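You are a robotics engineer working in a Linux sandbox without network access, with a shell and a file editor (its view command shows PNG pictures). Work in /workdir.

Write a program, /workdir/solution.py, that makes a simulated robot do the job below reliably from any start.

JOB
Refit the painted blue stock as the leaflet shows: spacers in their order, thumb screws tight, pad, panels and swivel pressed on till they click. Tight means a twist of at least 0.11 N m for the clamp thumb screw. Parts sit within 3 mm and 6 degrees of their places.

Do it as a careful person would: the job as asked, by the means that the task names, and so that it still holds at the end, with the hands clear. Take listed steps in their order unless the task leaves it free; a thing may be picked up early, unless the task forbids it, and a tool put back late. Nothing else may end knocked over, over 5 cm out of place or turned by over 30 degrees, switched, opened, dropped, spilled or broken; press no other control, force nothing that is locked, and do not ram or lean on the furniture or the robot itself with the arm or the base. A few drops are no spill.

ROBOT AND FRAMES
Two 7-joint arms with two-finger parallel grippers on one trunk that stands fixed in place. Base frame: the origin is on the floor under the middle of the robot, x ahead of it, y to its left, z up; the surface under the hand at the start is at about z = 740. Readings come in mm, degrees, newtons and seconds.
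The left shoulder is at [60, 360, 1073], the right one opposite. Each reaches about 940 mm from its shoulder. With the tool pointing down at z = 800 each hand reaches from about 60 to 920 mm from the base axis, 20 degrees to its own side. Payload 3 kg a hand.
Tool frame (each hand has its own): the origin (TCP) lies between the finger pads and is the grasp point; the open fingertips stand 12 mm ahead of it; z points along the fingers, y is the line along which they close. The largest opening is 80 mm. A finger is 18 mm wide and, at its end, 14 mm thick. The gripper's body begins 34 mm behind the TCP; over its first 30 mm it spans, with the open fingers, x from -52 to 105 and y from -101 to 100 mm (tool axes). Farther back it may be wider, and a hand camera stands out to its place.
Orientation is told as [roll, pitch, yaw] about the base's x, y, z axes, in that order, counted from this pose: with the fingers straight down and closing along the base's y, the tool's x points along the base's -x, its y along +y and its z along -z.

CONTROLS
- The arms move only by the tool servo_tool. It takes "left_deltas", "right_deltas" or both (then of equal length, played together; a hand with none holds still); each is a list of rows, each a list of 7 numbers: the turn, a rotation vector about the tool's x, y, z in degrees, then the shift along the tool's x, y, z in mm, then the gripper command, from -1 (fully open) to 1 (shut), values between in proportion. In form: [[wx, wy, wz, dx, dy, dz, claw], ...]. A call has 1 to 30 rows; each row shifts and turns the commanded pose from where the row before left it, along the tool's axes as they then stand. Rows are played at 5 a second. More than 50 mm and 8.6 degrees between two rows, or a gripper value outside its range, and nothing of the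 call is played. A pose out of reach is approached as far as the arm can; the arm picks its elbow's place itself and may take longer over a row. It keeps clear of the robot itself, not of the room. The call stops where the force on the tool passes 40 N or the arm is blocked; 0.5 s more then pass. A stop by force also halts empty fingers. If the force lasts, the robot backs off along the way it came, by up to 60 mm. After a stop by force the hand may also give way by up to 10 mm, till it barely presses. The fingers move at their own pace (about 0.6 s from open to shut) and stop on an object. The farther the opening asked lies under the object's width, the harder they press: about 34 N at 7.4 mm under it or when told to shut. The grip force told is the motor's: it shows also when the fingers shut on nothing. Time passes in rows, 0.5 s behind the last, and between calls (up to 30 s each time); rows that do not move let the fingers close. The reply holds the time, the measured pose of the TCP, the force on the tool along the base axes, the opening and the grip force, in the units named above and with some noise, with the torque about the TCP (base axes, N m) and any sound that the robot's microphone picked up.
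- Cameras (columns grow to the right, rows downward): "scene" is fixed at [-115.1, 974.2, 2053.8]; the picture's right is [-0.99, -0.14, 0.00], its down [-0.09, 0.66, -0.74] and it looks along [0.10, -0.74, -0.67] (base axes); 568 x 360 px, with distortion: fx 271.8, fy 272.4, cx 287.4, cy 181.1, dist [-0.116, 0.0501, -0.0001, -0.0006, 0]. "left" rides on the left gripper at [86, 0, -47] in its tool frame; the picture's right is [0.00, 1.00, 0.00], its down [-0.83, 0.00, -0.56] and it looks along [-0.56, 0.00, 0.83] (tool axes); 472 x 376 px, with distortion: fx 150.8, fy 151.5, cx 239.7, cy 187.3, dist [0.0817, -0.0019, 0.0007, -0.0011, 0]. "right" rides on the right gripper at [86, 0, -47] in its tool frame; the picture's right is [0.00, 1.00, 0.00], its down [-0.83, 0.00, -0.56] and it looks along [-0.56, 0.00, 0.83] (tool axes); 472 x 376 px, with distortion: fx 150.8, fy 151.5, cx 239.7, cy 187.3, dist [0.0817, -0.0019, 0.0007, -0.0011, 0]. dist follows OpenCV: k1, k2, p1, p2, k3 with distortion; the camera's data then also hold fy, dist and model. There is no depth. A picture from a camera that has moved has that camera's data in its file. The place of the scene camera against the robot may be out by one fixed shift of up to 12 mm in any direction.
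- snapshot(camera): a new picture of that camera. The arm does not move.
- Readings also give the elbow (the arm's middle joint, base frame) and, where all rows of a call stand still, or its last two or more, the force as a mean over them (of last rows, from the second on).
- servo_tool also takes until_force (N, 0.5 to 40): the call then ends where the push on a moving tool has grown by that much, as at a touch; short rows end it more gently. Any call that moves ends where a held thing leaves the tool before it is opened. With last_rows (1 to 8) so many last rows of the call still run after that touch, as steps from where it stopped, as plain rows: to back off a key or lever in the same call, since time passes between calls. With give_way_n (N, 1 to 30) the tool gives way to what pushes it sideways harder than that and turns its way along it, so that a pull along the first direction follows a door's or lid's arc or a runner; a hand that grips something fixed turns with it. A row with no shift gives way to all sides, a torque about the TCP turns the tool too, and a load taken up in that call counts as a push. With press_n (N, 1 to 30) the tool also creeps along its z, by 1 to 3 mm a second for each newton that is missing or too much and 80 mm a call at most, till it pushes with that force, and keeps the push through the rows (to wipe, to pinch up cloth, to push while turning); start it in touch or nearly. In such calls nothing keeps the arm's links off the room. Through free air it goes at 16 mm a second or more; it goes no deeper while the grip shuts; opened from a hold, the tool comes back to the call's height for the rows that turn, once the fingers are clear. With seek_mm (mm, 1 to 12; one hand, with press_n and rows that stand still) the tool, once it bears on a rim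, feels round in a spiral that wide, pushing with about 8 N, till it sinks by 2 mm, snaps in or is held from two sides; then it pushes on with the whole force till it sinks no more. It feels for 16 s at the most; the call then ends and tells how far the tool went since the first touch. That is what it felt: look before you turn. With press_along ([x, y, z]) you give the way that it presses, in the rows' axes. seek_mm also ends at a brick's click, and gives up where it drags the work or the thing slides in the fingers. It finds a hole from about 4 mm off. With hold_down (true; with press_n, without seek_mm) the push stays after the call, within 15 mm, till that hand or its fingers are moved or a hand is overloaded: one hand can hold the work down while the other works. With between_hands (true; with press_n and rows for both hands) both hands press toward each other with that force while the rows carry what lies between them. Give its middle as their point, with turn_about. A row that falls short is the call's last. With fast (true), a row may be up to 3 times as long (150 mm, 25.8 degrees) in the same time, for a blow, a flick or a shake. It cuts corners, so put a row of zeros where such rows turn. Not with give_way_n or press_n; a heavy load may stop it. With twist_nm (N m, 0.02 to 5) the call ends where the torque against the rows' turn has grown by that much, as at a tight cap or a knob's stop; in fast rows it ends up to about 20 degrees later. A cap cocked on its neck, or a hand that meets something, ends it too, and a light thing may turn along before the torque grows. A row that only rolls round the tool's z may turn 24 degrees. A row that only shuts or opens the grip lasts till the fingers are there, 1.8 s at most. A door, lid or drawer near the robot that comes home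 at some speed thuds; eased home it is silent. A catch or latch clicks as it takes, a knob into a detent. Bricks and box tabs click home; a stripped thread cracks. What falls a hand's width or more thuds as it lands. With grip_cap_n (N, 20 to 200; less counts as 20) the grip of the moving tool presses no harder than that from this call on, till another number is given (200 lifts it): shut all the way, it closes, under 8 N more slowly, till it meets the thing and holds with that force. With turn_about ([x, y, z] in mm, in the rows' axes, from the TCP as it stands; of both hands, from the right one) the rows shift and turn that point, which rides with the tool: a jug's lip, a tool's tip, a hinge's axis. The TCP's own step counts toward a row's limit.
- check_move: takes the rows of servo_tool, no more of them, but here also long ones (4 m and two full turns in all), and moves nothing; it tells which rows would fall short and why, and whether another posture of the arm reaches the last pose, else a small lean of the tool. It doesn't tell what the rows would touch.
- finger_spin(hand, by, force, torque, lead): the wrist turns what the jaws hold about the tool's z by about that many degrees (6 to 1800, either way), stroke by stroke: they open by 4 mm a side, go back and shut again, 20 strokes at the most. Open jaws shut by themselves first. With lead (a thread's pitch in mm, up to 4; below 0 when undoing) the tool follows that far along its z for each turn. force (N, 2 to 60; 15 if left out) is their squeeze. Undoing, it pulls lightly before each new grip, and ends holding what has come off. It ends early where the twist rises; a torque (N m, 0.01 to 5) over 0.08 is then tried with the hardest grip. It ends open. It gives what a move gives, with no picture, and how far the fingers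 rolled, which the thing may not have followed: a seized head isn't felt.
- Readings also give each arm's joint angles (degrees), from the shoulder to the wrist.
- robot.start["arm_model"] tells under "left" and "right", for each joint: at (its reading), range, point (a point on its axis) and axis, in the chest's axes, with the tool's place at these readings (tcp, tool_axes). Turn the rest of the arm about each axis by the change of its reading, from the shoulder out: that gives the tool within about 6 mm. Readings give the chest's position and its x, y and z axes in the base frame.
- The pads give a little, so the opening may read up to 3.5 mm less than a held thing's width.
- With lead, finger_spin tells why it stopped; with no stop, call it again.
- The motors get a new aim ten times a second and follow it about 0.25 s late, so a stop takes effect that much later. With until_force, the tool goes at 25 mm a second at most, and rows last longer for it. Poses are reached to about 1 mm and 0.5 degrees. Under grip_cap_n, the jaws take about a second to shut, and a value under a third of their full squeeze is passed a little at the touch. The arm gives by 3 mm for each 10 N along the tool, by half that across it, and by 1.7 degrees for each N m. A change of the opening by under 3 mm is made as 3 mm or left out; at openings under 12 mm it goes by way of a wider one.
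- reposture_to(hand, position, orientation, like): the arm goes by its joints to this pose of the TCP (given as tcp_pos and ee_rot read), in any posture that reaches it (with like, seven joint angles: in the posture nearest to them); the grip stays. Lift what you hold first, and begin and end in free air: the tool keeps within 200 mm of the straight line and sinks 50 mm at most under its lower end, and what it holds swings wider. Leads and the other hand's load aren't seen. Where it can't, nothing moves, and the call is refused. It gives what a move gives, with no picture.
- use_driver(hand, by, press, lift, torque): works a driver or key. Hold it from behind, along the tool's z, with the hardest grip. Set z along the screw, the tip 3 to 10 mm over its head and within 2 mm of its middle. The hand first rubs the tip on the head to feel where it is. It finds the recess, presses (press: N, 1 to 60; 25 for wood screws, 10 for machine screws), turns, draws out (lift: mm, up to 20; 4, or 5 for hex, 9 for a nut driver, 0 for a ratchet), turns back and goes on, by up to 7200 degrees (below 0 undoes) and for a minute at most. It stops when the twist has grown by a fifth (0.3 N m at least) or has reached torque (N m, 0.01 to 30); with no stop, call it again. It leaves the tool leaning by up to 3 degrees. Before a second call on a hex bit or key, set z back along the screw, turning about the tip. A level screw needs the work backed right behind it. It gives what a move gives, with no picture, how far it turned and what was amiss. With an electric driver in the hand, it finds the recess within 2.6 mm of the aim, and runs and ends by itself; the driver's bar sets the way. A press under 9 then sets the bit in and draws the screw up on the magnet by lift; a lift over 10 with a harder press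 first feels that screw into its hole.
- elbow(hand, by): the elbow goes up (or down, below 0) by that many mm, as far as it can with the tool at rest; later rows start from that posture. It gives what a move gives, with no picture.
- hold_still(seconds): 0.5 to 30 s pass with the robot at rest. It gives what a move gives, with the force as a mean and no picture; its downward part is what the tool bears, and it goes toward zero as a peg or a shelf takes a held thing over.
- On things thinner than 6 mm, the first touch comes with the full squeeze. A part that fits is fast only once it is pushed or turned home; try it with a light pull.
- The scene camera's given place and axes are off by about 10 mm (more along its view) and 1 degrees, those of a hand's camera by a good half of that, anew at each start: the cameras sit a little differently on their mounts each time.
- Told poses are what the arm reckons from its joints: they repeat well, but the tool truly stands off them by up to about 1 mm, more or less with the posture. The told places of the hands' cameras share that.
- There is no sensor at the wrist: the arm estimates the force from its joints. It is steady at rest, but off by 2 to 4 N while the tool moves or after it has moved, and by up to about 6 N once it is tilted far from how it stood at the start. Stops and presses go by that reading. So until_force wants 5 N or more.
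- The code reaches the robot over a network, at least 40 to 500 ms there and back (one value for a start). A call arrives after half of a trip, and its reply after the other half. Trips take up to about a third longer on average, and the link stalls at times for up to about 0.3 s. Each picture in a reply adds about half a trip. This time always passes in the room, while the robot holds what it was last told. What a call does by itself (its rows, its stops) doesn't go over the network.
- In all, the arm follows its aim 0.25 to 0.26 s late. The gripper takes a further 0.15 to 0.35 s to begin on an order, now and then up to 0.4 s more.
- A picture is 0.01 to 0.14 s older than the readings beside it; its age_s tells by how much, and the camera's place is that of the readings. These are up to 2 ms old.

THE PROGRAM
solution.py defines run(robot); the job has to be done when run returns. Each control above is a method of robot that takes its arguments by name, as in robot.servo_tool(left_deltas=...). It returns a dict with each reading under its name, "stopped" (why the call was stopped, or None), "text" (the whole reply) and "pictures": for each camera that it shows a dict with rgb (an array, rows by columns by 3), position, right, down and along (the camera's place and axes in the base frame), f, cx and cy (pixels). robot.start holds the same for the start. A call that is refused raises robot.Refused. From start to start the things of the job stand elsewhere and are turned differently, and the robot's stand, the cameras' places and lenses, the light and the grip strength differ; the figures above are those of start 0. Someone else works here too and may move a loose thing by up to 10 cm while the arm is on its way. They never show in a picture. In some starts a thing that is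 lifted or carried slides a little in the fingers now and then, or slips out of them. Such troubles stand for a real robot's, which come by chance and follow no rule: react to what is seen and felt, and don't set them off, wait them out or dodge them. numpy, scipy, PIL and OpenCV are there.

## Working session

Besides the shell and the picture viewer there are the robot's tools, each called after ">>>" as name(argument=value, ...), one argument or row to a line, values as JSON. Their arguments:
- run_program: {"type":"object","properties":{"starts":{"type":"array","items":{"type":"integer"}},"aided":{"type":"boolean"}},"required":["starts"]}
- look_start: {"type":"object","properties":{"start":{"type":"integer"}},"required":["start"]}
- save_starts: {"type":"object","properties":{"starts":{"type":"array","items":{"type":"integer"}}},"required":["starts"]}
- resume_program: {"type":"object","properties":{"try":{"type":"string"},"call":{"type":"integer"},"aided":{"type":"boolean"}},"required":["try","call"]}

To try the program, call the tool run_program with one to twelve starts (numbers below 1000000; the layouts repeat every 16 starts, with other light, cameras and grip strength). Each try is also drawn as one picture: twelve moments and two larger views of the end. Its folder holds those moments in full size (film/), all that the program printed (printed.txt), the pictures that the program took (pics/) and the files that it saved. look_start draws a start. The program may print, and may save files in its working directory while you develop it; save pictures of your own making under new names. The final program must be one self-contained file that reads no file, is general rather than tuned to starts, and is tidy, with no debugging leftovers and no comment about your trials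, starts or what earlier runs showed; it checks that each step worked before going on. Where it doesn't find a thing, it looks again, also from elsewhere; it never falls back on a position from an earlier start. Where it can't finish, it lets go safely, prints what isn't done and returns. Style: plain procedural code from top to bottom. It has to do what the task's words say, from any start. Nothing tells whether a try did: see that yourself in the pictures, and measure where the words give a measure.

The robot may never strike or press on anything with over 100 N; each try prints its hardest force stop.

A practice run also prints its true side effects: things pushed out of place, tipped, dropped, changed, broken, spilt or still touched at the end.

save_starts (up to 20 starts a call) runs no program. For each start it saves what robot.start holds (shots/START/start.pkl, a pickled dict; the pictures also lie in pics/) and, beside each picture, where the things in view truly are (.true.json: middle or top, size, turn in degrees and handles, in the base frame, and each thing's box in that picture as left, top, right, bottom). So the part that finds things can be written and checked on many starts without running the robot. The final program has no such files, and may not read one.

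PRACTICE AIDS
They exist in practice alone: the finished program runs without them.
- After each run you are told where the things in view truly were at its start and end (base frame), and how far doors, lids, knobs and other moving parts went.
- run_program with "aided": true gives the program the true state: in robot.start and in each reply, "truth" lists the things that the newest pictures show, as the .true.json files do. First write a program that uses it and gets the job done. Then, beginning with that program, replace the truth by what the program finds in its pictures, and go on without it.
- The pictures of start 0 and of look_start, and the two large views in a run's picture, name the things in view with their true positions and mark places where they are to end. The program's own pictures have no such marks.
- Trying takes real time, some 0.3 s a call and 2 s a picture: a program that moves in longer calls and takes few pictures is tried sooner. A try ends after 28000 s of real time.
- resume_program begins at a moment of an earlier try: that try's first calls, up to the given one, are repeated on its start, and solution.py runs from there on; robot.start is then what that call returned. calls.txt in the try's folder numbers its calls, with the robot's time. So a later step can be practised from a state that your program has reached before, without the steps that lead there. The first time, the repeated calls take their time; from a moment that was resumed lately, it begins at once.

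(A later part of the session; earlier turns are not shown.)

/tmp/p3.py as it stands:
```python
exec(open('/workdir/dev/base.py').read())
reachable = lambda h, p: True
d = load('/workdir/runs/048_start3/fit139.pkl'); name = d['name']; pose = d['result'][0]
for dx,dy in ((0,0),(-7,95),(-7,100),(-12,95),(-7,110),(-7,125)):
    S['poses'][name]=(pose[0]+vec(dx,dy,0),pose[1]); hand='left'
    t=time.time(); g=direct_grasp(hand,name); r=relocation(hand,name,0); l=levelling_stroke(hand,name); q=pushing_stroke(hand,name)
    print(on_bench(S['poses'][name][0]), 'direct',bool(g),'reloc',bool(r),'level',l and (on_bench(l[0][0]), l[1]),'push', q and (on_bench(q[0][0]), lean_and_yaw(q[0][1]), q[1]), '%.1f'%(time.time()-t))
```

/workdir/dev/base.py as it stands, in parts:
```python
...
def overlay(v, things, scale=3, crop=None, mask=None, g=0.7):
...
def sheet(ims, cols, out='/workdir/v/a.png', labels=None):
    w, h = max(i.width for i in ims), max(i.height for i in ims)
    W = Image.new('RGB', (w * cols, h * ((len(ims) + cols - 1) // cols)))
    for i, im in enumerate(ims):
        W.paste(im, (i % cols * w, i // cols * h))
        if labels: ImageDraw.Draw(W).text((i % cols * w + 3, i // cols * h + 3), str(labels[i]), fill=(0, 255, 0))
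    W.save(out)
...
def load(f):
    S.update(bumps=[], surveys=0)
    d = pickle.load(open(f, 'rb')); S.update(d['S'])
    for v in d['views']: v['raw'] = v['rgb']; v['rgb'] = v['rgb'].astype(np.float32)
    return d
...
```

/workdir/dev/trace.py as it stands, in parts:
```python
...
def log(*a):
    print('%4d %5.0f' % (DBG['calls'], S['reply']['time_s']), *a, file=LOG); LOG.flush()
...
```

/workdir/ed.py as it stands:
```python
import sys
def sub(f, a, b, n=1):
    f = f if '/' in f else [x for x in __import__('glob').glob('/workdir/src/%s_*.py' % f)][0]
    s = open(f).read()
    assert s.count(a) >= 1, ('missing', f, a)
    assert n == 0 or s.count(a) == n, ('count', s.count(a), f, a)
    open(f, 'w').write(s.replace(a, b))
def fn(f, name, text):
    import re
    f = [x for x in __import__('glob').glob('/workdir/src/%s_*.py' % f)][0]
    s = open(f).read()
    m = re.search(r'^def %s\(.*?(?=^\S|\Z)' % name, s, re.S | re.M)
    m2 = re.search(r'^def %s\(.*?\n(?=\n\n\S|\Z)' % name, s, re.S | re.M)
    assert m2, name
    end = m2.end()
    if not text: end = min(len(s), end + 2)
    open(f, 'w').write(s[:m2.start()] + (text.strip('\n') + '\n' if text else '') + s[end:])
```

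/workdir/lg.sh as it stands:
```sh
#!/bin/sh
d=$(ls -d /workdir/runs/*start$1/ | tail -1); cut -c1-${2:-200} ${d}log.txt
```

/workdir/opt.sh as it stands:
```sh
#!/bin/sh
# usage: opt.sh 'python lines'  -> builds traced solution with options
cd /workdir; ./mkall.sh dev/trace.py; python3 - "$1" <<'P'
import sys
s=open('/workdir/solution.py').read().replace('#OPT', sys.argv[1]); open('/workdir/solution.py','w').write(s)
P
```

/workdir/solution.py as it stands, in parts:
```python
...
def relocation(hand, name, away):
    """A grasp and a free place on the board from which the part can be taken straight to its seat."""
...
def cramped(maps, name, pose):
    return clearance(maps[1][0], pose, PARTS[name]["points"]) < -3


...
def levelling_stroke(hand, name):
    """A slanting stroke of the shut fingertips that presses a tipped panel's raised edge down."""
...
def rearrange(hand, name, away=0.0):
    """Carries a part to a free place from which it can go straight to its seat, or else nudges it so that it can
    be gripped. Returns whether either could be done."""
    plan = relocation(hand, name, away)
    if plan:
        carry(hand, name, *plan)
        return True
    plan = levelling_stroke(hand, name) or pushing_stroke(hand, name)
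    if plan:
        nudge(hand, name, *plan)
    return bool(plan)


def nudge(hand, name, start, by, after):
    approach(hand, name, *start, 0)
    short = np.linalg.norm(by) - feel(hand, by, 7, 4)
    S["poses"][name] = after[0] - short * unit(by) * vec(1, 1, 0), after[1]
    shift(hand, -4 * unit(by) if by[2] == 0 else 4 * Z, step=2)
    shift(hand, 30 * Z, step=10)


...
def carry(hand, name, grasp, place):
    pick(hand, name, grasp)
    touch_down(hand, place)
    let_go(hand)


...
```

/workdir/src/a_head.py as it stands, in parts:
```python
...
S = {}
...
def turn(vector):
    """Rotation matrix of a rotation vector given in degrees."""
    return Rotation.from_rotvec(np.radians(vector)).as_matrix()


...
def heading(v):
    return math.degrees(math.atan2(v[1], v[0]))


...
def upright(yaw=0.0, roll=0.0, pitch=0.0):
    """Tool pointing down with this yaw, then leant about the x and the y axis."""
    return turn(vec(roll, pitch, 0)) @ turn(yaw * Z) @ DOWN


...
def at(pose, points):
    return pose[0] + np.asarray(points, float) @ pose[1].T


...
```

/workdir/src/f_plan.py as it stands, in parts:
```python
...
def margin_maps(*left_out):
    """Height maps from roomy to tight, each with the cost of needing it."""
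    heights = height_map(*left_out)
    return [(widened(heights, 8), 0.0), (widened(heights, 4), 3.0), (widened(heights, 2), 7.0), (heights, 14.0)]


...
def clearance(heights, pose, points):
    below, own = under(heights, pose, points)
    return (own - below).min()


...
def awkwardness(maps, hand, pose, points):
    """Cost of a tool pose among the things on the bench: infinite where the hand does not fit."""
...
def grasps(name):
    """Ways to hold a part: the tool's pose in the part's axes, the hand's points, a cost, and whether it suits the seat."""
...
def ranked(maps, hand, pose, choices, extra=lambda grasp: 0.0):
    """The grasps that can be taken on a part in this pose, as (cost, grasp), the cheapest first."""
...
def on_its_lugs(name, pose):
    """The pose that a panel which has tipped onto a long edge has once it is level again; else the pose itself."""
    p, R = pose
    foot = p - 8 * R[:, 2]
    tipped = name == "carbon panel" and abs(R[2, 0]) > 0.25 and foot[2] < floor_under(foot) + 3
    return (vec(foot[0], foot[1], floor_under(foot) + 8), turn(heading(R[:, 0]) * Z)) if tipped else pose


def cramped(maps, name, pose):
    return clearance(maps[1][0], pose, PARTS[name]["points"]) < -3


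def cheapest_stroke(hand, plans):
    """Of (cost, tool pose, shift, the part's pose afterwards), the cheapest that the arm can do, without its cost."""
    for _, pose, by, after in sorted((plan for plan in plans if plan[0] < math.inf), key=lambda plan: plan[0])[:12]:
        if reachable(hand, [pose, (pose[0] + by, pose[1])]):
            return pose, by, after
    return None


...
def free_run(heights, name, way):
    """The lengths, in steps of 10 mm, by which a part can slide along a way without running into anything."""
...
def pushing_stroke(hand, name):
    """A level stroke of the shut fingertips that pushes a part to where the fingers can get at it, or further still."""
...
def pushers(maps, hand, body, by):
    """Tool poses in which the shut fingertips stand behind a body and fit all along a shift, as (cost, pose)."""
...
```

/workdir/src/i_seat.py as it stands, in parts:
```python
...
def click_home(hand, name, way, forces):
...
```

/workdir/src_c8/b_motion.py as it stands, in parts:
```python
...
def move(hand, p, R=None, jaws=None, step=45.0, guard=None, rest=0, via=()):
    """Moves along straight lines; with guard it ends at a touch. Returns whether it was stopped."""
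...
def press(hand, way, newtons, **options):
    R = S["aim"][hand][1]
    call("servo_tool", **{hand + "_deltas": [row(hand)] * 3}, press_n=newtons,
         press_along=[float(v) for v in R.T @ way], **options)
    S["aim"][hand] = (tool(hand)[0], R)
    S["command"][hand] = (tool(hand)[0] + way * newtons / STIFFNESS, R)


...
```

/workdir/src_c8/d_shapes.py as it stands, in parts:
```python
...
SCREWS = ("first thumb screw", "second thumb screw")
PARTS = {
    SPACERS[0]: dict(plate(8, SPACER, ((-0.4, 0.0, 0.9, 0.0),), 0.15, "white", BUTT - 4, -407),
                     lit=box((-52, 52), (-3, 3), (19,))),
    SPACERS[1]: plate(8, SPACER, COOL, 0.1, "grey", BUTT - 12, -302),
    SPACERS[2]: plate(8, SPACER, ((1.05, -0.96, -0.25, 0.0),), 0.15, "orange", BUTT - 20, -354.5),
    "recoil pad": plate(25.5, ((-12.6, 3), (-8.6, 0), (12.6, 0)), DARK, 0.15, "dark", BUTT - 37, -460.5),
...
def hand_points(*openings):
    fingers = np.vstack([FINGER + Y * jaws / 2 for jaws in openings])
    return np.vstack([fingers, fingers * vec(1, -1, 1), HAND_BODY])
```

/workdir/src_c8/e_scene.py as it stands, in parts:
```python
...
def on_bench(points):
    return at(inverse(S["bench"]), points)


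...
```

```bash
cd /workdir && grep -h -B1 "heard: snap" runs/04[5-9]*/log.txt runs/05[0-4]*/log.txt >/dev/null; python3 - <<'P'
import glob,re,collections
C=collections.defaultdict(collections.Counter)
for f in glob.glob('/workdir/runs/0[45]*/log.txt'):
    L=open(f).read().split('\n'); part=None
    for i,l in enumerate(L):
        if ' PART ' in l: part=l.split('PART ')[1].split(' real')[0]
        if 'heard: snap' in l:
            nxt=[x for x in L[i+1:i+3] if 'STOP' not in x][0]
            m=re.search(r'(press|feel) \w+ (\d+)?',nxt); C[part][m.group(1)+str(m.group(2)) if m else nxt[10:30]]+=1
for k,v in C.items(): print(k,dict(v))
P
cat > /tmp/p4.py <<'P'
exec(open('/workdir/dev/base.py').read())
d = load('/workdir/runs/053_start19/fit125.pkl'); name = d['name']; S['poses'][name]=p,R = d['result'][0]
maps=margin_maps(name); lenient = cv2.erode(maps[-1][0], np.ones((3, 3), np.uint8))
for a in (75,90,105,270):
    way=S["bench"][1] @ turn(a * Z) @ X
    L=free_run(lenient,name,way); print(a,L[-1:] )
    for l in L[6:14] if a==90 else []:
        after=on_its_lugs(name,(p+l*way,R))
        ps=pushers(maps,'left',at((p, R), PARTS[name]["pieces"][0]),(l+10)*way)
        print('  ',l,len(ranked(maps[:2],'left',after,grasps(name)[::3])),cramped(maps,name,after),len(ps), ps and min(c for c,_ in ps))
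P
python3 /tmp/p4.py
```

```text
recoil pad {'press24': 28, 'press30': 1}
rubber panel {'press22': 23, 'press26': 1, 'press14': 1}
carbon panel {'press22': 2, 'press26': 9, 'press30': 11}
swivel {'press12': 20, 'feelNone': 1}
75 [40]
90 [250]
   70 1 True 5 13.574954594917454
   80 3 True 3 10.779718876631435
   90 6 True 0 []
   100 6 True 0 []
   110 7 True 0 []
   120 8 True 0 []
   130 8 True 0 []
   140 8 True 0 []
105 []
270 [250]
```

```bash
cd /workdir && cat > /tmp/e1.py <<'P'
import sys; sys.path.insert(0,'/workdir')
from ed import *
fn('f', 'pushing_stroke', '''def pushing_stroke(hand, name):
    """A level stroke of the shut fingertips that pushes a part to where the fingers can get at it, or further still."""
    def prospect(by):
        after = on_its_lugs(name, (p + by, R))
        onward = ranked(maps[:2], hand, after, grasps(name)[::3])
        return onward[0][0] / 4 + 20 * cramped(maps, name, after) if onward else math.inf

    (p, R), maps, plans = S["poses"][name], margin_maps(name), []
    lenient = cv2.erode(maps[-1][0], np.ones((3, 3), np.uint8))
    for angle in range(0, 360, 15):
        way = S["bench"][1] @ turn(angle * Z) @ X
        lengths = free_run(lenient, name, way)
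        enough = next((length for length in lengths[:2] + lengths[2::3] if prospect(length * way) < math.inf), None)
        if enough is None:
            continue
        oblique = abs(math.sin(math.radians(2 * (heading(way) - heading(R[:, 0]))))) * (name not in SCREWS)
        costs = {length: prospect(length * way) + 35 * oblique + enough / 15 - (length - enough) / 5
                 for length in lengths if -30 < length - enough <= 30}
        for cost, pose, run in pushers(maps, hand, at((p, R), PARTS[name]["pieces"][0]), way, max(costs) + 10):
            more, length = min(((costs[length], length) for length in costs if length < run), default=(math.inf, 0))
            plans.append((cost + more, pose, (length + 10) * way, (p + length * way, R)))
    return cheapest_stroke(hand, plans)
''')
fn('f', 'pushers', '''def pushers(maps, hand, body, way, most):
    """Tool poses with the shut fingertips low behind a body, as (cost, pose, how far they can go along a way)."""
    points, middle, found = hand_points(0), body.mean(0), []
    along = (body - middle) @ way
    behind, rear = middle + (along.min() - 5) * way, body[along < along.min() + 2]
    highest = min(max(middle[2], rear[:, 2].mean() - 3), body[:, 2].max() - 4)
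    for yaw, skew, roll, pitch in itertools.product(range(0, 360, 90), (0, 14, -14), (0, 12, -12), (0, 7, 11, -7, -16)):
        R = upright(heading(way) + yaw + skew, roll, pitch)
        tips = points[points[:, 2] > 14.5 - np.ptp(body[:, 2])] @ R.T
        for aside in (0, 6, -6):
            p = behind + aside * np.cross(way, Z) - (tips @ way).max() * way - 10 * R[:, 2]
            p[2] = highest - tips[:, 2].min()
            rooms = (clearance(maps[-1][0], (p + length * way, R), points) - 1.5 for length in range(0, most + 1, 10))
            rooms = list(itertools.takewhile(lambda room: room > 0, rooms))
            if len(rooms) > 2:
                low, run = p - min(rooms) * Z, 10 * (len(rooms) - 1)
                cost = max(awkwardness(maps, hand, (low + share * run * way, R), points) for share in (0, 0.5, 1))
                found.append((cost + abs(aside) / 2 + abs(skew) / 3, (low, R), run))
    return found
''')
fn('i', 'click_home', '''def click_home(hand, name, way, forces):
    """Presses ever harder until the part clicks; the last push goes on to where the arm stops by itself."""
    for newtons in forces:
        if not S["clicks"]:
            press(hand, way, newtons)
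    if not S["clicks"]:
        move(hand, S["command"][hand][0] + 4 * way, step=0.5, rest=3)
    if S["clicks"]:
        S["fast"].add(name)
''')
P
python3 /tmp/e1.py; sed -i "s#048_start3/fit139#053_start19/fit125#; s/for dx,dy in .*/for dx,dy in ((0,0),(-5,72),(-7,80),(-7,95),(-12,80),(5,75),(5,85)):/" /tmp/p3.py; python3 /tmp/p3.py
```

```text
[129.04  57.34 748.34] direct False reloc False level None push (array([133.3 , -18.64, 766.97]), (array([ 0.,  7., -0.]), 14.009939112388555), array([-0.02, 90.  ,  0.  ])) 10.2
[124.05 129.34 748.34] direct False reloc False level None push (array([ 95.54, 137.6 , 769.63]), (array([-12.,   7.,   0.]), 0.009939112388599115), array([20.,  0.,  0.])) 11.6
[122.06 137.34 748.34] direct False reloc False level None push (array([ 94.01, 139.59, 770.1 ]), (array([-12.,  11.,   0.]), 0.009939112388599366), array([20.,  0.,  0.])) 15.8
[122.06 152.34 748.34] direct False reloc False level None push (array([ 94.3 , 152.53, 767.49]), (array([ 0., 11., -0.]), 0.009939112388599116), array([20.,  0.,  0.])) 17.1
[117.06 137.34 748.34] direct False reloc False level None push (array([ 89.01, 139.59, 770.1 ]), (array([-12.,  11.,   0.]), 0.009939112388599366), array([30.  ,  0.01,  0.  ])) 17.6
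[134.06 132.34 748.34] direct False reloc True level None push (array([ 99.09, 196.24, 767.71]), (array([ 0., -7.,  0.]), -149.9900608876114), array([ 10.  , -17.32,   0.  ])) 23.1
[134.06 142.34 748.34] direct False reloc True level None push (array([117.77, 214.67, 766.  ]), (array([ 0., -0.,  0.]), 15.009939112388578), array([  5.18, -19.32,   0.  ])) 23.8
```

```bash
cd /workdir && cat > /tmp/e1.py <<'P'
import sys; sys.path.insert(0,'/workdir')
from ed import *
sub('f', 'return clearance(maps[1][0], pose, PARTS[name]["points"]) < -3', 'return clearance(maps[2][0], pose, PARTS[name]["points"]) < -3')
sub('h', '''    plan = relocation(hand, name, away)
    if plan:
        carry(hand, name, *plan)
        return True
    plan = levelling_stroke(hand, name) or pushing_stroke(hand, name)
    if plan:
        nudge(hand, name, *plan)
    return bool(plan)
''', '''    stroke = levelling_stroke(hand, name)
    plan = None if stroke else relocation(hand, name, away)
    if plan:
        carry(hand, name, *plan)
        return True
    stroke = stroke or pushing_stroke(hand, name)
    if stroke:
        nudge(hand, name, *stroke)
    return bool(stroke)
''')
P
python3 /tmp/e1.py; python3 /tmp/p3.py; ./opt.sh 'MAXTRY=4'; grep -c "" solution.py
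```

```text
[129.04  57.34 748.34] direct False reloc False level None push (array([133.3 , -18.64, 766.97]), (array([ 0.,  7., -0.]), 14.009939112388555), array([-0.02, 90.  ,  0.  ])) 10.3
[124.05 129.34 748.34] direct False reloc False level None push (array([ 95.54, 137.6 , 769.63]), (array([-12.,   7.,   0.]), 0.009939112388599115), array([20.,  0.,  0.])) 9.9
[122.06 137.34 748.34] direct False reloc False level None push (array([ 94.01, 139.59, 770.1 ]), (array([-12.,  11.,   0.]), 0.009939112388599366), array([20.,  0.,  0.])) 14.6
[122.06 152.34 748.34] direct False reloc False level None push (array([ 94.3 , 152.53, 767.49]), (array([ 0., 11., -0.]), 0.009939112388599116), array([20.,  0.,  0.])) 16.9
[117.06 137.34 748.34] direct False reloc False level None push (array([ 89.01, 139.59, 770.1 ]), (array([-12.,  11.,   0.]), 0.009939112388599366), array([30.  ,  0.01,  0.  ])) 16.9
[134.06 132.34 748.34] direct False reloc True level (array([142.47, 132.85, 778.2 ]), array([-17.97,  -1.1 , -10.  ])) push (array([132.32,  56.36, 766.97]), (array([ 0.,  7., -0.]), 14.009939112388555), array([-0., 20.,  0.])) 23.4
[134.06 142.34 748.34] direct False reloc True level (array([142.47, 142.85, 778.2 ]), array([-17.97,  -1.1 , -10.  ])) push (array([135.88, 211.86, 755.61]), (array([ 0., -7.,  0.]), -89.9900608876114), array([  0., -20.,   0.])) 24.0
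1943
```

>>> run_program(
  starts=[35,33,21,22,23,24,25,27],
  aided=true,
)

```text
start 35: the program ran to its end; ended at 2202 s after 1426 calls; force stops 1, the hardest at 40 N; side effects: none; picture: runs/057_start35/film.png
truly, at the start (base frame, mm): white butt spacer middle [635.0, -364.0, 771.0], turned 0.0 degrees; grey butt spacer middle [635.0, -259.0, 771.0], turned 0.0 degrees; orange butt spacer middle [635.0, -312.0, 771.0], turned 0.0 degrees; blue cheek rest middle [458.0, -405.0, 771.0], turned -170.0 degrees; black recoil pad middle [635.0, -418.0, 771.0], turned 0.0 degrees; clamp thumb screw middle [766.0, 186.0, 749.0], turned -37.0 degrees; clamp thumb screw middle [477.0, 54.0, 766.0], turned 89.0 degrees; carbon side panel middle [755.0, 100.0, 748.0], turned -87.0 degrees; rubber grip panel middle [563.0, 367.0, 762.0], turned -144.0 degrees; push button swivel middle [469.0, 245.0, 784.0], turned 0.0 degrees; beige work board middle [580.0, -30.0, 764.0], turned -90.0 degrees; blue butt stock middle [626.0, 43.0, 785.0], turned -90.0 degrees
truly, at the end (base frame, mm): white butt spacer middle [626.0, -128.0, 784.0], turned -1.0 degrees; grey butt spacer middle [626.0, -136.0, 784.0], turned -1.0 degrees; orange butt spacer middle [626.0, -144.0, 784.0], turned -1.0 degrees; blue cheek rest middle [588.0, -30.0, 785.0], turned -91.0 degrees; black recoil pad middle [626.0, -162.0, 785.0], turned -1.0 degrees; clamp thumb screw middle [600.0, -70.0, 808.0], turned 165.0 degrees; clamp thumb screw middle [601.0, 8.0, 808.0], turned -135.0 degrees; carbon side panel middle [651.0, -5.0, 805.0], turned -91.0 degrees; rubber grip panel middle [653.0, 141.0, 806.0], turned -91.0 degrees; push button swivel middle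 [657.0, -101.0, 815.0], turned -93.0 degrees; blue butt stock middle [628.0, 43.0, 785.0], turned -91.0 degrees; beige work board middle [580.0, -29.0, 764.0], turned -90.0 degrees; stock leaflet middle [892.0, -58.0, 873.0], turned -86.0 degrees
trying again: the second thumb screw was not gripped well
done

start 33: the program ran to its end; ended at 1406 s after 1026 calls; force stops 0; side effects: none; picture: runs/057_start33/film.png
truly, at the start (base frame, mm): white butt spacer middle [585.0, -214.0, 771.0], turned 0.0 degrees; grey butt spacer middle [585.0, -109.0, 771.0], turned 0.0 degrees; orange butt spacer middle [585.0, -162.0, 771.0], turned 0.0 degrees; blue cheek rest middle [417.0, -44.0, 771.0], turned 140.0 degrees; black recoil pad middle [585.0, -268.0, 771.0], turned 0.0 degrees; clamp thumb screw middle [358.0, 242.0, 749.0], turned -129.0 degrees; clamp thumb screw middle [474.0, 114.0, 765.0], turned -51.0 degrees; carbon side panel middle [637.0, 502.0, 764.0], turned -179.0 degrees; rubber grip panel middle [444.0, 339.0, 762.0], turned 69.0 degrees; push button swivel middle [419.0, 395.0, 784.0], turned 0.0 degrees; blue butt stock middle [576.0, 192.0, 785.0], turned -90.0 degrees; beige work board middle [530.0, 120.0, 764.0], turned -90.0 degrees; stock leaflet middle [813.0, 136.0, 873.0], turned -89.0 degrees
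truly, at the end (base frame, mm): white butt spacer middle [575.0, 23.0, 784.0], turned -1.0 degrees; grey butt spacer middle [575.0, 15.0, 784.0], turned -1.0 degrees; orange butt spacer middle [575.0, 7.0, 784.0], turned -1.0 degrees; blue cheek rest middle [537.0, 120.0, 785.0], turned -91.0 degrees; black recoil pad middle [575.0, -11.0, 785.0], turned -1.0 degrees; clamp thumb screw middle [548.0, 81.0, 808.0], turned 107.0 degrees; clamp thumb screw middle [549.0, 159.0, 808.0], turned 138.0 degrees; carbon side panel middle [599.0, 146.0, 805.0], turned 89.0 degrees; rubber grip panel middle [600.0, 292.0, 806.0], turned 90.0 degrees; push button swivel middle [606.0, 50.0, 815.0], turned -91.0 degrees; blue butt stock middle [576.0, 194.0, 785.0], turned -91.0 degrees; beige work board middle [530.0, 121.0, 764.0], turned -90.0 degrees; stock leaflet middle [813.0, 136.0, 873.0], turned -89.0 degrees
trying again: the white spacer has slipped
done

start 21: the program ran to its end; ended at 1559 s after 998 calls; force stops 0; side effects: none; picture: runs/057_start21/film.png
truly, at the start (base frame, mm): white butt spacer middle [685.0, -264.0, 771.0], turned 0.0 degrees; grey butt spacer middle [685.0, -159.0, 771.0], turned 0.0 degrees; orange butt spacer middle [685.0, -212.0, 771.0], turned 0.0 degrees; blue cheek rest middle [523.0, -3.0, 771.0], turned 88.0 degrees; black recoil pad middle [685.0, -318.0, 771.0], turned 0.0 degrees; clamp thumb screw middle [492.0, 499.0, 766.0], turned -131.0 degrees; clamp thumb screw middle [573.0, 384.0, 762.0], turned -104.0 degrees; carbon side panel middle [697.0, 355.0, 760.0], turned 167.0 degrees; rubber grip panel middle [795.0, 322.0, 750.0], turned -1.0 degrees; push button swivel middle [519.0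, 345.0, 784.0], turned 0.0 degrees; blue butt stock middle [676.0, 143.0, 785.0], turned -90.0 degrees; beige work board middle [630.0, 70.0, 764.0], turned -90.0 degrees
truly, at the end (base frame, mm): white butt spacer middle [672.0, -29.0, 784.0], turned -2.0 degrees; grey butt spacer middle [672.0, -37.0, 784.0], turned -2.0 degrees; orange butt spacer middle [672.0, -45.0, 784.0], turned -2.0 degrees; blue cheek rest middle [636.0, 70.0, 785.0], turned -92.0 degrees; black recoil pad middle [671.0, -62.0, 785.0], turned -2.0 degrees; clamp thumb screw middle [649.0, 108.0, 808.0], turned 110.0 degrees; clamp thumb screw middle [647.0, 30.0, 808.0], turned -45.0 degrees; carbon side panel middle [699.0, 95.0, 805.0], turned 88.0 degrees; rubber grip panel middle [704.0, 241.0, 806.0], turned -92.0 degrees; push button swivel middle [704.0, -2.0, 815.0], turned -93.0 degrees; blue butt stock middle [677.0, 143.0, 785.0], turned -92.0 degrees; beige work board middle [630.0, 71.0, 764.0], turned -90.0 degrees; stock leaflet middle [926.0, 48.0, 873.0], turned -97.0 degrees
done

start 22: the program ran to its end; ended at 1556 s after 1067 calls; force stops 0; side effects: none; picture: runs/057_start22/film.png
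truly, at the start (base frame, mm): white butt spacer middle [635.0, -214.0, 771.0], turned 0.0 degrees; grey butt spacer middle [635.0, -109.0, 771.0], turned 0.0 degrees; orange butt spacer middle [635.0, -162.0, 771.0], turned 0.0 degrees; blue cheek rest middle [465.0, 4.0, 771.0], turned -140.0 degrees; black recoil pad middle [635.0, -268.0, 771.0], turned 0.0 degrees; clamp thumb screw middle [613.0, 410.0, 765.0], turned 114.0 degrees; clamp thumb screw middle [459.0, 283.0, 765.0], turned -36.0 degrees; carbon side panel middle [740.0, 430.0, 755.0], turned -118.0 degrees; rubber grip panel middle [412.0, 458.0, 750.0], turned 168.0 degrees; push button swivel middle [469.0, 395.0, 784.0], turned 0.0 degrees; blue butt stock middle [626.0, 193.0, 785.0], turned -90.0 degrees; beige work board middle [580.0, 120.0, 764.0], turned -90.0 degrees
truly, at the end (base frame, mm): white butt spacer middle [623.0, 22.0, 784.0], turned -1.0 degrees; grey butt spacer middle [623.0, 14.0, 784.0], turned -1.0 degrees; orange butt spacer middle [623.0, 6.0, 784.0], turned -1.0 degrees; blue cheek rest middle [585.0, 121.0, 785.0], turned -91.0 degrees; black recoil pad middle [622.0, -11.0, 785.0], turned -1.0 degrees; clamp thumb screw middle [597.0, 81.0, 808.0], turned 169.0 degrees; clamp thumb screw middle [598.0, 159.0, 808.0], turned 174.0 degrees; carbon side panel middle [740.0, 430.0, 755.0], turned -119.0 degrees; rubber grip panel middle [411.0, 458.0, 750.0], turned 171.0 degrees; push button swivel middle [469.0, 396.0, 784.0], turned 0.0 degrees; brass rod guide middle [715.0, 645.0, 767.0], turned -90.0 degrees; blue butt stock middle [625.0, 194.0, 785.0], turned -91.0 degrees; patch tin middle [715.0, 740.0, 767.0], turned -90.0 degrees; beige work board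 middle [580.0, 121.0, 764.0], turned -90.0 degrees
trying again: the rubber panel was not gripped well
trying again: the rubber panel was not gripped well
trying again: the rubber panel was not gripped well
trying again: the left arm does not reach

start 23: the program ran to its end; ended at 1737 s after 1216 calls; force stops 0; side effects: none; picture: runs/057_start23/film.png
truly, at the start (base frame, mm): white butt spacer middle [685.0, -314.0, 771.0], turned 0.0 degrees; grey butt spacer middle [685.0, -209.0, 771.0], turned 0.0 degrees; orange butt spacer middle [685.0, -262.0, 771.0], turned 0.0 degrees; blue cheek rest middle [540.0, 49.0, 771.0], turned 92.0 degrees; black recoil pad middle [685.0, -368.0, 771.0], turned 0.0 degrees; clamp thumb screw middle [767.0, 289.0, 765.0], turned -115.0 degrees; clamp thumb screw middle [503.0, 224.0, 765.0], turned 75.0 degrees; carbon side panel middle [769.0, 380.0, 757.0], turned -49.0 degrees; rubber grip panel middle [559.0, 407.0, 762.0], turned -12.0 degrees; push button swivel middle [519.0, 295.0, 784.0], turned 0.0 degrees; blue butt stock middle [676.0, 93.0, 785.0], turned -90.0 degrees; beige work board middle [630.0, 20.0, 764.0], turned -90.0 degrees
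truly, at the end (base frame, mm): white butt spacer middle [675.0, -78.0, 784.0], turned -1.0 degrees; grey butt spacer middle [675.0, -86.0, 784.0], turned -1.0 degrees; orange butt spacer middle [675.0, -94.0, 784.0], turned -1.0 degrees; blue cheek rest middle [637.0, 20.0, 785.0], turned -91.0 degrees; black recoil pad middle [675.0, -111.0, 785.0], turned -1.0 degrees; clamp thumb screw middle [648.0, -19.0, 808.0], turned 167.0 degrees; clamp thumb screw middle [649.0, 59.0, 808.0], turned 166.0 degrees; carbon side panel middle [699.0, 46.0, 805.0], turned -91.0 degrees; rubber grip panel middle [701.0, 192.0, 806.0], turned -91.0 degrees; push button swivel middle [706.0, -50.0, 815.0], turned -91.0 degrees; blue butt stock middle [676.0, 94.0, 785.0], turned -91.0 degrees; beige work board middle [630.0, 21.0, 764.0], turned -90.0 degrees; stock leaflet middle [926.0, 99.0, 873.0], turned -87.0 degrees
trying again: the right arm was stopped on its way
trying again: the recoil pad has slipped
trying again: a part has been moved
trying again: the rubber panel has slipped
done

start 24: the program ran to its end; ended at 1739 s after 1119 calls; force stops 0; side effects: none; picture: runs/057_start24/film.png
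truly, at the start (base frame, mm): white butt spacer middle [535.0, -214.0, 771.0], turned 0.0 degrees; grey butt spacer middle [535.0, -109.0, 771.0], turned 0.0 degrees; orange butt spacer middle [535.0, -162.0, 771.0], turned 0.0 degrees; blue cheek rest middle [367.0, -49.0, 771.0], turned 85.0 degrees; black recoil pad middle [535.0, -268.0, 771.0], turned 0.0 degrees; clamp thumb screw middle [371.0, 358.0, 765.0], turned -6.0 degrees; clamp thumb screw middle [336.0, 214.0, 765.0], turned -55.0 degrees; carbon side panel middle [537.0, 502.0, 764.0], turned -140.0 degrees; rubber grip panel middle [321.0, 278.0, 756.0], turned 91.0 degrees; push button swivel middle [369.0, 395.0, 784.0], turned 0.0 degrees; blue butt stock middle [526.0, 192.0, 785.0], turned -90.0 degrees; beige work board middle [480.0, 120.0, 764.0], turned -90.0 degrees; stock leaflet middle [805.0, 179.0, 873.0], turned -101.0 degrees
truly, at the end (base frame, mm): white butt spacer middle [529.0, 23.0, 784.0], turned 0.0 degrees; grey butt spacer middle [529.0, 15.0, 784.0], turned 0.0 degrees; orange butt spacer middle [529.0, 7.0, 784.0], turned 0.0 degrees; blue cheek rest middle [489.0, 120.0, 785.0], turned -90.0 degrees; black recoil pad middle [529.0, -10.0, 785.0], turned 0.0 degrees; clamp thumb screw middle [502.0, 159.0, 808.0], turned 168.0 degrees; clamp thumb screw middle [501.0, 81.0, 808.0], turned 143.0 degrees; carbon side panel middle [552.0, 147.0, 805.0], turned 90.0 degrees; rubber grip panel middle [552.0, 293.0, 806.0], turned 89.0 degrees; push button swivel middle [559.0, 51.0, 815.0], turned -90.0 degrees; blue butt stock middle [528.0, 195.0, 785.0], turned -90.0 degrees; beige work board middle [481.0, 121.0, 764.0], turned -90.0 degrees; stock leaflet middle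 [805.0, 179.0, 873.0], turned -101.0 degrees
trying again: the left arm was stopped on its way
trying again: the left arm was stopped on its way
done

start 25: the program ran to its end; ended at 1732 s after 1277 calls; force stops 1, the hardest at 40 N; side effects: none; picture: runs/057_start25/film.png
truly, at the start (base frame, mm): white butt spacer middle [685.0, -364.0, 771.0], turned 0.0 degrees; grey butt spacer middle [685.0, -259.0, 771.0], turned 0.0 degrees; orange butt spacer middle [685.0, -312.0, 771.0], turned 0.0 degrees; blue cheek rest middle [503.0, -278.0, 771.0], turned -100.0 degrees; black recoil pad middle [685.0, -418.0, 771.0], turned 0.0 degrees; clamp thumb screw middle [647.0, 414.0, 753.0], turned -7.0 degrees; clamp thumb screw middle [470.0, 36.0, 754.0], turned 132.0 degrees; carbon side panel middle [780.0, 280.0, 755.0], turned 31.0 degrees; rubber grip panel middle [482.0, 393.0, 757.0], turned -21.0 degrees; push button swivel middle [519.0, 245.0, 784.0], turned 0.0 degrees; blue butt stock middle [676.0, 43.0, 785.0], turned -90.0 degrees; beige work board middle [630.0, -30.0, 764.0], turned -90.0 degrees
truly, at the end (base frame, mm): white butt spacer middle [675.0, -128.0, 784.0], turned -1.0 degrees; grey butt spacer middle [675.0, -136.0, 784.0], turned -1.0 degrees; orange butt spacer middle [675.0, -144.0, 784.0], turned -1.0 degrees; blue cheek rest middle [637.0, -30.0, 785.0], turned -91.0 degrees; black recoil pad middle [674.0, -161.0, 785.0], turned -1.0 degrees; clamp thumb screw middle [648.0, -69.0, 808.0], turned 165.0 degrees; clamp thumb screw middle [650.0, 9.0, 808.0], turned -149.0 degrees; carbon side panel middle [700.0, -4.0, 805.0], turned -91.0 degrees; rubber grip panel middle [702.0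, 142.0, 806.0], turned 89.0 degrees; push button swivel middle [706.0, -101.0, 815.0], turned -91.0 degrees; blue butt stock middle [676.0, 44.0, 785.0], turned -91.0 degrees; beige work board middle [630.0, -29.0, 764.0], turned -90.0 degrees; stock leaflet middle [963.0, -43.0, 873.0], turned -95.0 degrees
trying again: the recoil pad has slipped
trying again: the first thumb screw did not find its holes
done

start 27: the program ran to its end; ended at 1521 s after 920 calls; force stops 0; side effects: none; picture: runs/057_start27/film.png
truly, at the start (base frame, mm): white butt spacer middle [585.0, -364.0, 771.0], turned 0.0 degrees; grey butt spacer middle [585.0, -259.0, 771.0], turned 0.0 degrees; orange butt spacer middle [585.0, -312.0, 771.0], turned 0.0 degrees; blue cheek rest middle [432.0, -436.0, 771.0], turned 103.0 degrees; black recoil pad middle [585.0, -418.0, 771.0], turned 0.0 degrees; clamp thumb screw middle [526.0, 247.0, 765.0], turned 147.0 degrees; clamp thumb screw middle [481.0, 343.0, 761.0], turned 156.0 degrees; carbon side panel middle [415.0, 144.0, 760.0], turned -77.0 degrees; rubber grip panel middle [662.0, 319.0, 763.0], turned -47.0 degrees; push button swivel middle [419.0, 245.0, 784.0], turned 0.0 degrees; blue butt stock middle [576.0, 42.0, 785.0], turned -90.0 degrees; beige work board middle [530.0, -30.0, 764.0], turned -90.0 degrees
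truly, at the end (base frame, mm): white butt spacer middle [572.0, -128.0, 784.0], turned -1.0 degrees; grey butt spacer middle [572.0, -136.0, 784.0], turned -1.0 degrees; orange butt spacer middle [572.0, -144.0, 784.0], turned -1.0 degrees; blue cheek rest middle [535.0, -29.0, 785.0], turned -91.0 degrees; black recoil pad middle [572.0, -161.0, 785.0], turned -1.0 degrees; clamp thumb screw middle [548.0, 9.0, 808.0], turned 165.0 degrees; clamp thumb screw middle [547.0, -69.0, 808.0], turned -166.0 degrees; carbon side panel middle [598.0, -4.0, 805.0], turned -91.0 degrees; rubber grip panel middle [601.0, 142.0, 806.0], turned -91.0 degrees; push button swivel middle [604.0, -100.0, 815.0], turned -92.0 degrees; blue butt stock middle [575.0, 44.0, 785.0], turned -91.0 degrees; beige work board middle [530.0, -29.0, 764.0], turned -90.0 degrees; stock leaflet middle [870.0, 2.0, 873.0], turned -108.0 degrees
done
```

```bash
cd /workdir; python3 dg.py 057 2>&1 | grep -v "^      " | cut -c1-620; echo; ./lg.sh 22 200 | grep -v " far \|stock\|leaflet" | grep -A40 "PART rubber" | head -40
```

```text
057_start21 [' 997  1559 END real 912'] whit@120[Ch] grey@225[h] oran@291[h] reco@361[h] chee@490[h] firs@572[hhh] seco@655[Chhhh] rubb@782[h] carb@852[h] swiv@920[hhhhh]
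057_start22 [] whit@85[Ch] grey@181[h] oran@250[h] reco@318[hhhhhhhhhhhhhh] chee@598[h] firs@674[Ch] seco@779[Ch] rubb@883[ !the rubber panel was not gripped well [refit, bring, drop_in, fetch, pick]] rubb@922[ !the rubber panel was not gripped well [refit, bring, drop_in, fetch, pick]] rubb@991[ !the rubber panel was not gripped well [refit, bring, drop_in, fetch, pick]]
057_start23 ['1215  1737 END real 967'] whit@125[hS !the right arm was stopped on its way [refit, drive_home, push_plate, reach_behind, lower, trav] whit@176[] grey@239[h] oran@316[h] reco@386[S !the recoil pad has slipped [refit, bring, bring_pad, level, touch_down, travel, check_grip]] reco@423[M !a part has been moved [refit]] reco@437[h] chee@602[Ch] firs@710[hh] seco@794[hhhhhhhhhhhhhhhh] rubb@934[S !the rubber panel has slipped [refit, bring, drop_in, travel, check_grip]] rubb@972[hhhh] carb@1065[h] swiv@1136[hhhh]
057_start24 ['1118  1739 END real 1036'] whit@119[Ch] grey@228[h] oran@294[h] reco@361[hhhhh] chee@536[h] firs@622[CChhhhhhh] seco@778[hhhhhhhhhh] rubb@905[h] carb@982[hhh] swiv@1058[h]
057_start25 ['1276  1732 END real 1040'] whit@91[CCh] grey@220[h] oran@287[h] reco@356[S !the recoil pad has slipped [refit, bring, bring_pad, level, touch_down, check_grip]] reco@394[h] chee@491[h] firs@569[hhhhhhhhhhhhhhhhhhhhhhhhhhhhhhhhhhhhhhhh !the first thumb screw did not find its holes [refit, bring, drop_in, hop]] firs@897[h] seco@1002[Ch] rubb@1093[h] carb@1159[hS] swiv@1226[h]
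057_start27 [' 919  1521 END real 838'] whit@88[h] grey@153[h] oran@215[h] reco@286[h] chee@422[hhhhhh] firs@528[Chhh] seco@647[h] rubb@719[h] carb@778[h] swiv@843[hhhhh]
057_start33 ['1025  1406 END real 860'] whit@84[CCS !the white spacer has slipped [refit, bring, bring_spacer, slide_in, level, touch_down, trave] whit@194[h] grey@258[h] oran@324[h] reco@390[h] chee@530[h] firs@616[hhhh] seco@699[Chhhhhhh] rubb@834[h] carb@904[h] swiv@967[h]
057_start35 ['1425  2202 END real 1334'] whit@89[Ch] grey@189[h] oran@262[h] reco@327[hhhhhhhhhhhhhhhhhhhhhhhhhhhhhhh] chee@767[hhhhh] firs@865[h] seco@937[C !the second thumb screw was not gripped well [refit, bring, drop_in, fetch, rearrange, car] seco@976[Ch] rubb@1103[h] carb@1171[ChS] swiv@1343[hhhhh]

 883  1380 PART rubber panel real 828
 910  1399    fit rubber panel score 0.60 at [-212.8  265.8  748.7] yaw 82.1 tilt 25.0 | err [ 0.5 -0.3  0.6] true yaw 171.0 tilt 25 pics [121]
 911  1399   pick left rubber panel cost 4.0 lean [ -2.4 -24.9] yaw -8 at [ 0.  0. 16.] cant 0
 920  1413 TROUBLE <run_path>.Trouble: the rubber panel was not gripped well ['f', 'refit', 'bring', 'drop_in', 'fetch', 'f', 'pick']
 922  1417 PART rubber panel real 845
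 922  1417   survey
 979  1465    fit rubber panel score 0.57 at [-213.   265.9  748.8] yaw 82.2 tilt 25.4 | err [ 0.3 -0.1  0.7] true yaw 171.0 tilt 25 pics [135]
 980  1465   pick left rubber panel cost 4.0 lean [ -2.8 -25.2] yaw -8 at [ 0.  0. 16.] cant 0
 989  1478 TROUBLE <run_path>.Trouble: the rubber panel was not gripped well ['f', 'refit', 'bring', 'drop_in', 'fetch', 'f', 'pick']
 991  1481 PART rubber panel real 873
 991  1481   survey
1051  1533    fit rubber panel score 0.60 at [-213.   265.9  748.9] yaw 82.0 tilt 25.1 | err [ 0.3 -0.1  0.8] true yaw 171.0 tilt 25 pics [149]
1052  1533   pick left rubber panel cost 4.0 lean [ -2.7 -24.9] yaw -8 at [ 0.  0. 16.] cant 0
1061  1546 TROUBLE <run_path>.Trouble: the rubber panel was not gripped well ['f', 'refit', 'bring', 'drop_in', 'fetch', 'f', 'pick']
1063  1551 PART rubber panel real 901
1063  1551   survey
1065  1554 TROUBLE <run_path>.Trouble: the left arm does not reach ['f', 'refit', 'f', 'survey', 'take_over', 'park', 'travel']
```

```bash
cd /workdir && ./lg.sh 23 260 | grep -B8 -A3 "arm was stopped"; echo ----; ./lg.sh 24 260 | grep -B8 -A3 "arm was stopped" | cut -c1-260; echo ---; ./lg.sh 25 200 | grep -A16 "PART first" | head -24; ./lg.sh 25 200 | grep -A26 "did not find" | grep -v " far "
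```

```text
 152   202    fit white spacer score 0.63 at [   6.7 -406.8  771.9] yaw 0.0 tilt 0.1 | err [-0.9 -0.3  0.9] true yaw 0.0 tilt 90 pics [30]
 153   202   pick right white spacer cost 13.5 lean [-0.  -0.1] yaw 0 at [ 0.  0. 20.] cant 0
 158   209    picked w 7.2
 163   219      feel right [ -0.  -0. -21.] went 14.5 at [   0.1 -214.5  791.3] F [-0.1 -0.2  1.2] stop
 164   220      press right 12 at [   1.1 -214.5  791.3] F [-3.2 -1.5 11. ]
 168   226      feel right [ 0.  11.5  0. ] went 11.0 at [  -0.1 -201.9  804.9] F [ 0.3 -0.3  0. ] 
 169   229      feel right [ 0.  22.   0.1] went 18.3 at [   0.1 -183.6  804.7] F [-0.8 -7.   1. ] 
 174   235       STOP stopped in row 10 (right hand): the held thing left the tool; the commanded pose is now the measured one
 174   237 TROUBLE <run_path>.Trouble: the right arm was stopped on its way ['f', 'refit', 'drive_home', 'push_plate', 'reach_behind', 'lower', 'travel']
 176   240 PART white spacer real 185
 176   240   survey
 205   269    leaflet [150.   0.   0.] 1.6 score 0.58
----
  26    26 calibrated right [-0.7 -1.7  9.3 -0.1  0.2 -0.2] [129.8 117.4  98.8]
  26    26    stock [  0.    0.  784.5] yaw -0.0 err [-1.7 -0.4 -0.5] yaw 0.0
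  55    64 calibrated left [-3.5 -4.1  8.6 -0.   0.4  0. ] [142.1 128.2 106. ]
  55    64    stock [  0.    0.  785.6] yaw -0.0 err [0.9 0.5 0.6] yaw 0.0
  55    64   survey
  56    64       STOP stopped in row 6 (left hand): the arm was blocked (arm near the robot's body); the commanded pose is now the measured one
  56    67 TROUBLE <run_path>.Trouble: the left arm was stopped on its way ['secure_screws', 'f', 'survey', 'take_over', 'park', 'travel']
  58    69   survey
  59    69       STOP stopped in row 2 (left hand): the arm was blocked (arm near the robot's body); the commanded pose is now the measured one
  59    70 TROUBLE <run_path>.Trouble: the left arm was stopped on its way ['secure_screws', 'f', 'survey', 'take_over', 'park', 'travel']
  61    72   survey
  91   103    leaflet [182.   0.   0.] -12.0 score 0.60
  91   103    far cheek rest score 0.58 at [-137.4 -244.6  770.6] yaw 174.9 tilt 1.6 | err [-1.8 -0.8  0.3] true yaw 85.0 tilt 0 pics [14]
---
 569   640 PART first thumb screw real 447
 582   653    stock [  1.4   1.5 784.3] yaw -0.1 err [-1.6 -0.  -0.7] yaw 0.0
 594   662    fit first thumb screw score 0.38 at [-131.3   41.6  767.3] yaw 24.5 tilt 67.7 | err [-1.2 -1.2  0.6] true yaw 92.0 tilt 66 pics [92]
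 594   662    fit first thumb screw score 0.38 at [-131.3   41.6  767.2] yaw -148.3 tilt 67.5 | err [-1.2 -1.2  0.4] true yaw 92.0 tilt 66 pics [92]
 595   662   pick left first thumb screw cost 12.4 lean [  9.4 -13.5] yaw -118 at [4.7 0.7 3.7] cant 0
 601   677    picked w 25.8
 607   684    inhand first thumb screw shift [-0.  -0.4  1.5] turn [ 0.2  0.8 -0.4] w 25.5 at [-23.6 -35.3 864. ] yaw 149.8 tilt 1.1 | err [-0.8 -0.8  0.5] true yaw 165.0 tilt 0 pic 96
 613   692      feel left [ -0.   -0.  -13.5] went 1.8 at [-27.7 -34.  840.2] F [-1.1 -2.6 -2.2] 
 620   700      feel left [ -0.   -0.  -13.5] went 1.9 at [-27.6 -34.8 840.1] F [-0.8 -2.5  2.9] 
 627   707      feel left [ -0.   -0.  -13.5] went 1.8 at [-28.1 -34.4 840.2] F [-0.9 -3.1 -0.9] stop
 634   715      feel left [ -0.   -0.  -13.5] went 1.9 at [-27.7 -34.3 840.1] F [-0.9 -3.2  1.1] 
 641   721      feel left [ -0.   -0.  -13.5] went 0.1 at [-29.1 -33.4 841.9] F [-1.4 -2.6 -2. ] 
 648   728      feel left [ -0.   -0.  -13.5] went 2.4 at [-28.  -33.3 839.6] F [-2.5 -1.6  1.9] 
 655   736      feel left [ -0.   -0.  -13.5] went 1.8 at [-26.5 -34.4 840.2] F [-2.  -2.2  2.3] 
 662   743      feel left [ -0.   -0.  -13.5] went 1.7 at [-26.2 -34.5 840.3] F [-1.9 -2.8  1.8] 
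 669   750      feel left [ -0.   -0.  -13.5] went 1.9 at [-25.6 -34.8 840.1] F [-1.7 -2.6 -1.6] stop
 676   758      feel left [ -0.   -0.  -13.5] went 1.6 at [-26.7 -34.2 840.4] F [-1.6 -3.  -1.8] stop
--
 897   998 PART first thumb screw real 645
 897   998   survey
 927  1025    leaflet [190. -80.   0.] -4.5 score 0.62
 940  1039    stock [  1.5   1.2 784.6] yaw -0.1 err [-1.5 -0.3 -0.4] yaw 0.0
 952  1049    fit first thumb screw score 0.42 at [-139.3   48.6  766.9] yaw 53.0 tilt 68.2 | err [-1.4 -0.5  0.3] true yaw 119.0 tilt 66 pics [108]
 953  1049   pick left first thumb screw cost 5.1 lean [ 19.6 -23.6] yaw -140 at [1.2 0.  1.6] cant 0
 887   981 TROUBLE <run_path>.Trouble: the first thumb screw did not find its holes ['f', 'refit', 'bring', 'drop_in', 'hop']
 891   986    inhand first thumb screw shift [ 0.   0.3 -0.6] turn [-0.1  0.5  0.3] w 25.2 at [-131.3   41.4  827.1] yaw 58.5 tilt 68.0 | err [-1.1 -1.4  0.4] true yaw 98.0 tilt 67 pic 97
 893   992      feel left [ -0.  -0. -21.] went 15.1 at [-132.7   40.2  773.7] F [-0.9 -0.1 -2.2] stop
 897   998 PART first thumb screw real 645
 897   998   survey
 927  1025    leaflet [190. -80.   0.] -4.5 score 0.62
 940  1039    stock [  1.5   1.2 784.6] yaw -0.1 err [-1.5 -0.3 -0.4] yaw 0.0
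 952  1049    fit first thumb screw score 0.42 at [-139.3   48.6  766.9] yaw 53.0 tilt 68.2 | err [-1.4 -0.5  0.3] true yaw 119.0 tilt 66 pics [108]
 953  1049   pick left first thumb screw cost 5.1 lean [ 19.6 -23.6] yaw -140 at [1.2 0.  1.6] cant 0
 962  1066    picked w 25.8
 971  1074    inhand first thumb screw shift [-0.1 -0.5  0.6] turn [ 0.1 -0.1 -0.3] w 25.8 at [-24.2 -35.1 846.4] yaw 150.0 tilt 0.3 | err [-0.2 -0.6 -0.1] true yaw -148.0 tilt 1 pic 112
 973  1077      feel left [ -0.   -0.  -13.5] went 11.3 at [-25.2 -33.7 828.6] F [ 0.4 -1.9 -0.8] stop
 980  1087       fingers rolled: 720.0
 983  1141       fingers rolled: 720.0
 989  1197       fingers rolled: 710.0
 989  1197       STOP the twist at the wrist rose to the torque asked for
1002  1265    stock [  0.1   0.9 784.5] yaw -0.6 err [-0.9 -0.6 -0.5] yaw -1.0
1002  1265    fit first thumb screw score 0.56 at [-26.6 -33.5 821.8] yaw -0.1 tilt 3.1 | err [-2.1  0.4  1.3] true yaw -148.0 tilt 0 pics [113]
1002  1265   home first thumb screw
1002  1265 PART second thumb screw real 783
1010  1270    stock [  0.2   1.3 784.6] yaw -0.6 err [-0.8 -0.2 -0.4] yaw -1.0
1023  1280    fit second thumb screw score 0.22 at [-41.  372.1 752.7] yaw -83.0 tilt 93.8 | err [-0.8 -1.   0.5] true yaw -7.0 tilt 90 pics [118]
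1023  1280    fit second thumb screw score 0.18 at [-39.7 371.  749.5] yaw -91.8 tilt 89.9 | err [ 0.6 -0.9 -3.5] true yaw -7.0 tilt 90 pics [118]
1024  1280   carry second thumb screw to [  0.  295.  766.5] yaw 135
1024  1280   pick left second thumb screw cost 19.8 lean [-0.5 -3.7] yaw -97 at [19.5  0.   0. ] cant 0
1033  1311    picked w 11.1
1036  1315    inhand second thumb screw shift [-0.1 -0.6  0.4] turn [ 0.2 -0.  -0.6] w 11.1 at [ -0.9 294.3 826.6] yaw 44.0 tilt 66.9 | err [ 0.1 -1.1 -0.3] true yaw 44.0 tilt 65 pic 122
```

```bash
cd /workdir && cat > /tmp/v1.py <<'P'
exec(open('/workdir/dev/base.py').read())
ims=[]
for f in ['057_start22/fit121','057_start22/fit149']:
    d=load('/workdir/runs/%s.pkl'%f)
    pose=d['result'][0]
    print(f, on_bench(pose[0]), pose[1], d['truth'] and [t for t in d['truth'] if 'rubber' in t['name']])
    for v in d['views'][:3]:
        ims.append(overlay(v,[(PARTS['rubber panel'],pose)],scale=3,crop=(500,400)))
sheet(ims,3)
P
python3 /tmp/v1.py; ./lg.sh 22 200 | sed -n '/PART rubber/,$p' | grep -i "stop\|unreach" | head; ls runs/057_start22/pics | tail -3; grep -H "rubber" runs/045_start6/log.txt | cut -c1-200
```

```text
057_start22/fit121 [-212.79  265.76  748.68] [[ 0.14 -0.9  -0.42]
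 [ 0.99  0.13  0.04]
 [ 0.02 -0.42  0.91]] [{'name': 'rubber grip panel', 'centre': [411.0, 458.0, 750.0], 'size': [38.0, 58.0, 20.0], 'yaw': 171.0, 'tilt': 25, 'foot_top_z': [733.0, 767.0]}]
057_start22/fit149 [-213.03  265.89  748.92] [[ 0.14 -0.9  -0.42]
 [ 0.99  0.13  0.05]
 [ 0.02 -0.42  0.91]] [{'name': 'rubber grip panel', 'centre': [411.0, 458.0, 750.0], 'size': [38.0, 58.0, 20.0], 'yaw': 171.0, 'tilt': 25, 'foot_top_z': [733.0, 767.0]}]
992_left.png
996_left.json
996_left.png
runs/045_start6/log.txt:  84    90    far rubber panel score 0.61 at [-213.5  264.3  748. ] yaw 79.2 tilt 24.4 | err [-0.6  0.  -0.1] true yaw 168.0 tilt 25 pics [14]
runs/045_start6/log.txt:  84    90    far rubber panel score 0.16 at [-175.3   79.5  770.6] yaw 75.8 tilt 54.6 | err [  39.4 -183.9   21.9] true yaw 168.0 tilt 25 pics [14]
runs/045_start6/log.txt: 766  1225 PART rubber panel real 712
runs/045_start6/log.txt: 793  1245    fit rubber panel score 0.72 at [-214.1  264.8  748.4] yaw 80.5 tilt 24.8 | err [-0.1  0.6  0.3] true yaw 170.0 tilt 25 pics [118]
runs/045_start6/log.txt: 794  1245   pick left rubber panel cost 4.0 lean [ -3.9 -24.5] yaw -10 at [ 0.  0. 16.] cant 0
runs/045_start6/log.txt: 810  1267    inhand rubber panel shift [ 0.5 -0.4  4.9] turn [ 0.1 -2.1 -0.2] w 56.5 at [ 26.6 100.3 819.4] yaw -0.7 tilt 1.8 | err [-0.  -1.6 -0.5] true yaw 89.0 tilt 0 pic 1
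runs/045_start6/log.txt: 836  1296    fit rubber panel score 0.77 at [ 27.  100.  804.4] yaw -2.0 tilt 1.8 | err [-0.6  0.9  0.5] true yaw 88.0 tilt 0 pics [123]
runs/045_start6/log.txt: 836  1296   home rubber panel
runs/045_start6/log.txt: 969  1427 FINAL rubber panel [-0.7  0.  -0.1] yaw 180.0 tilt 0
```

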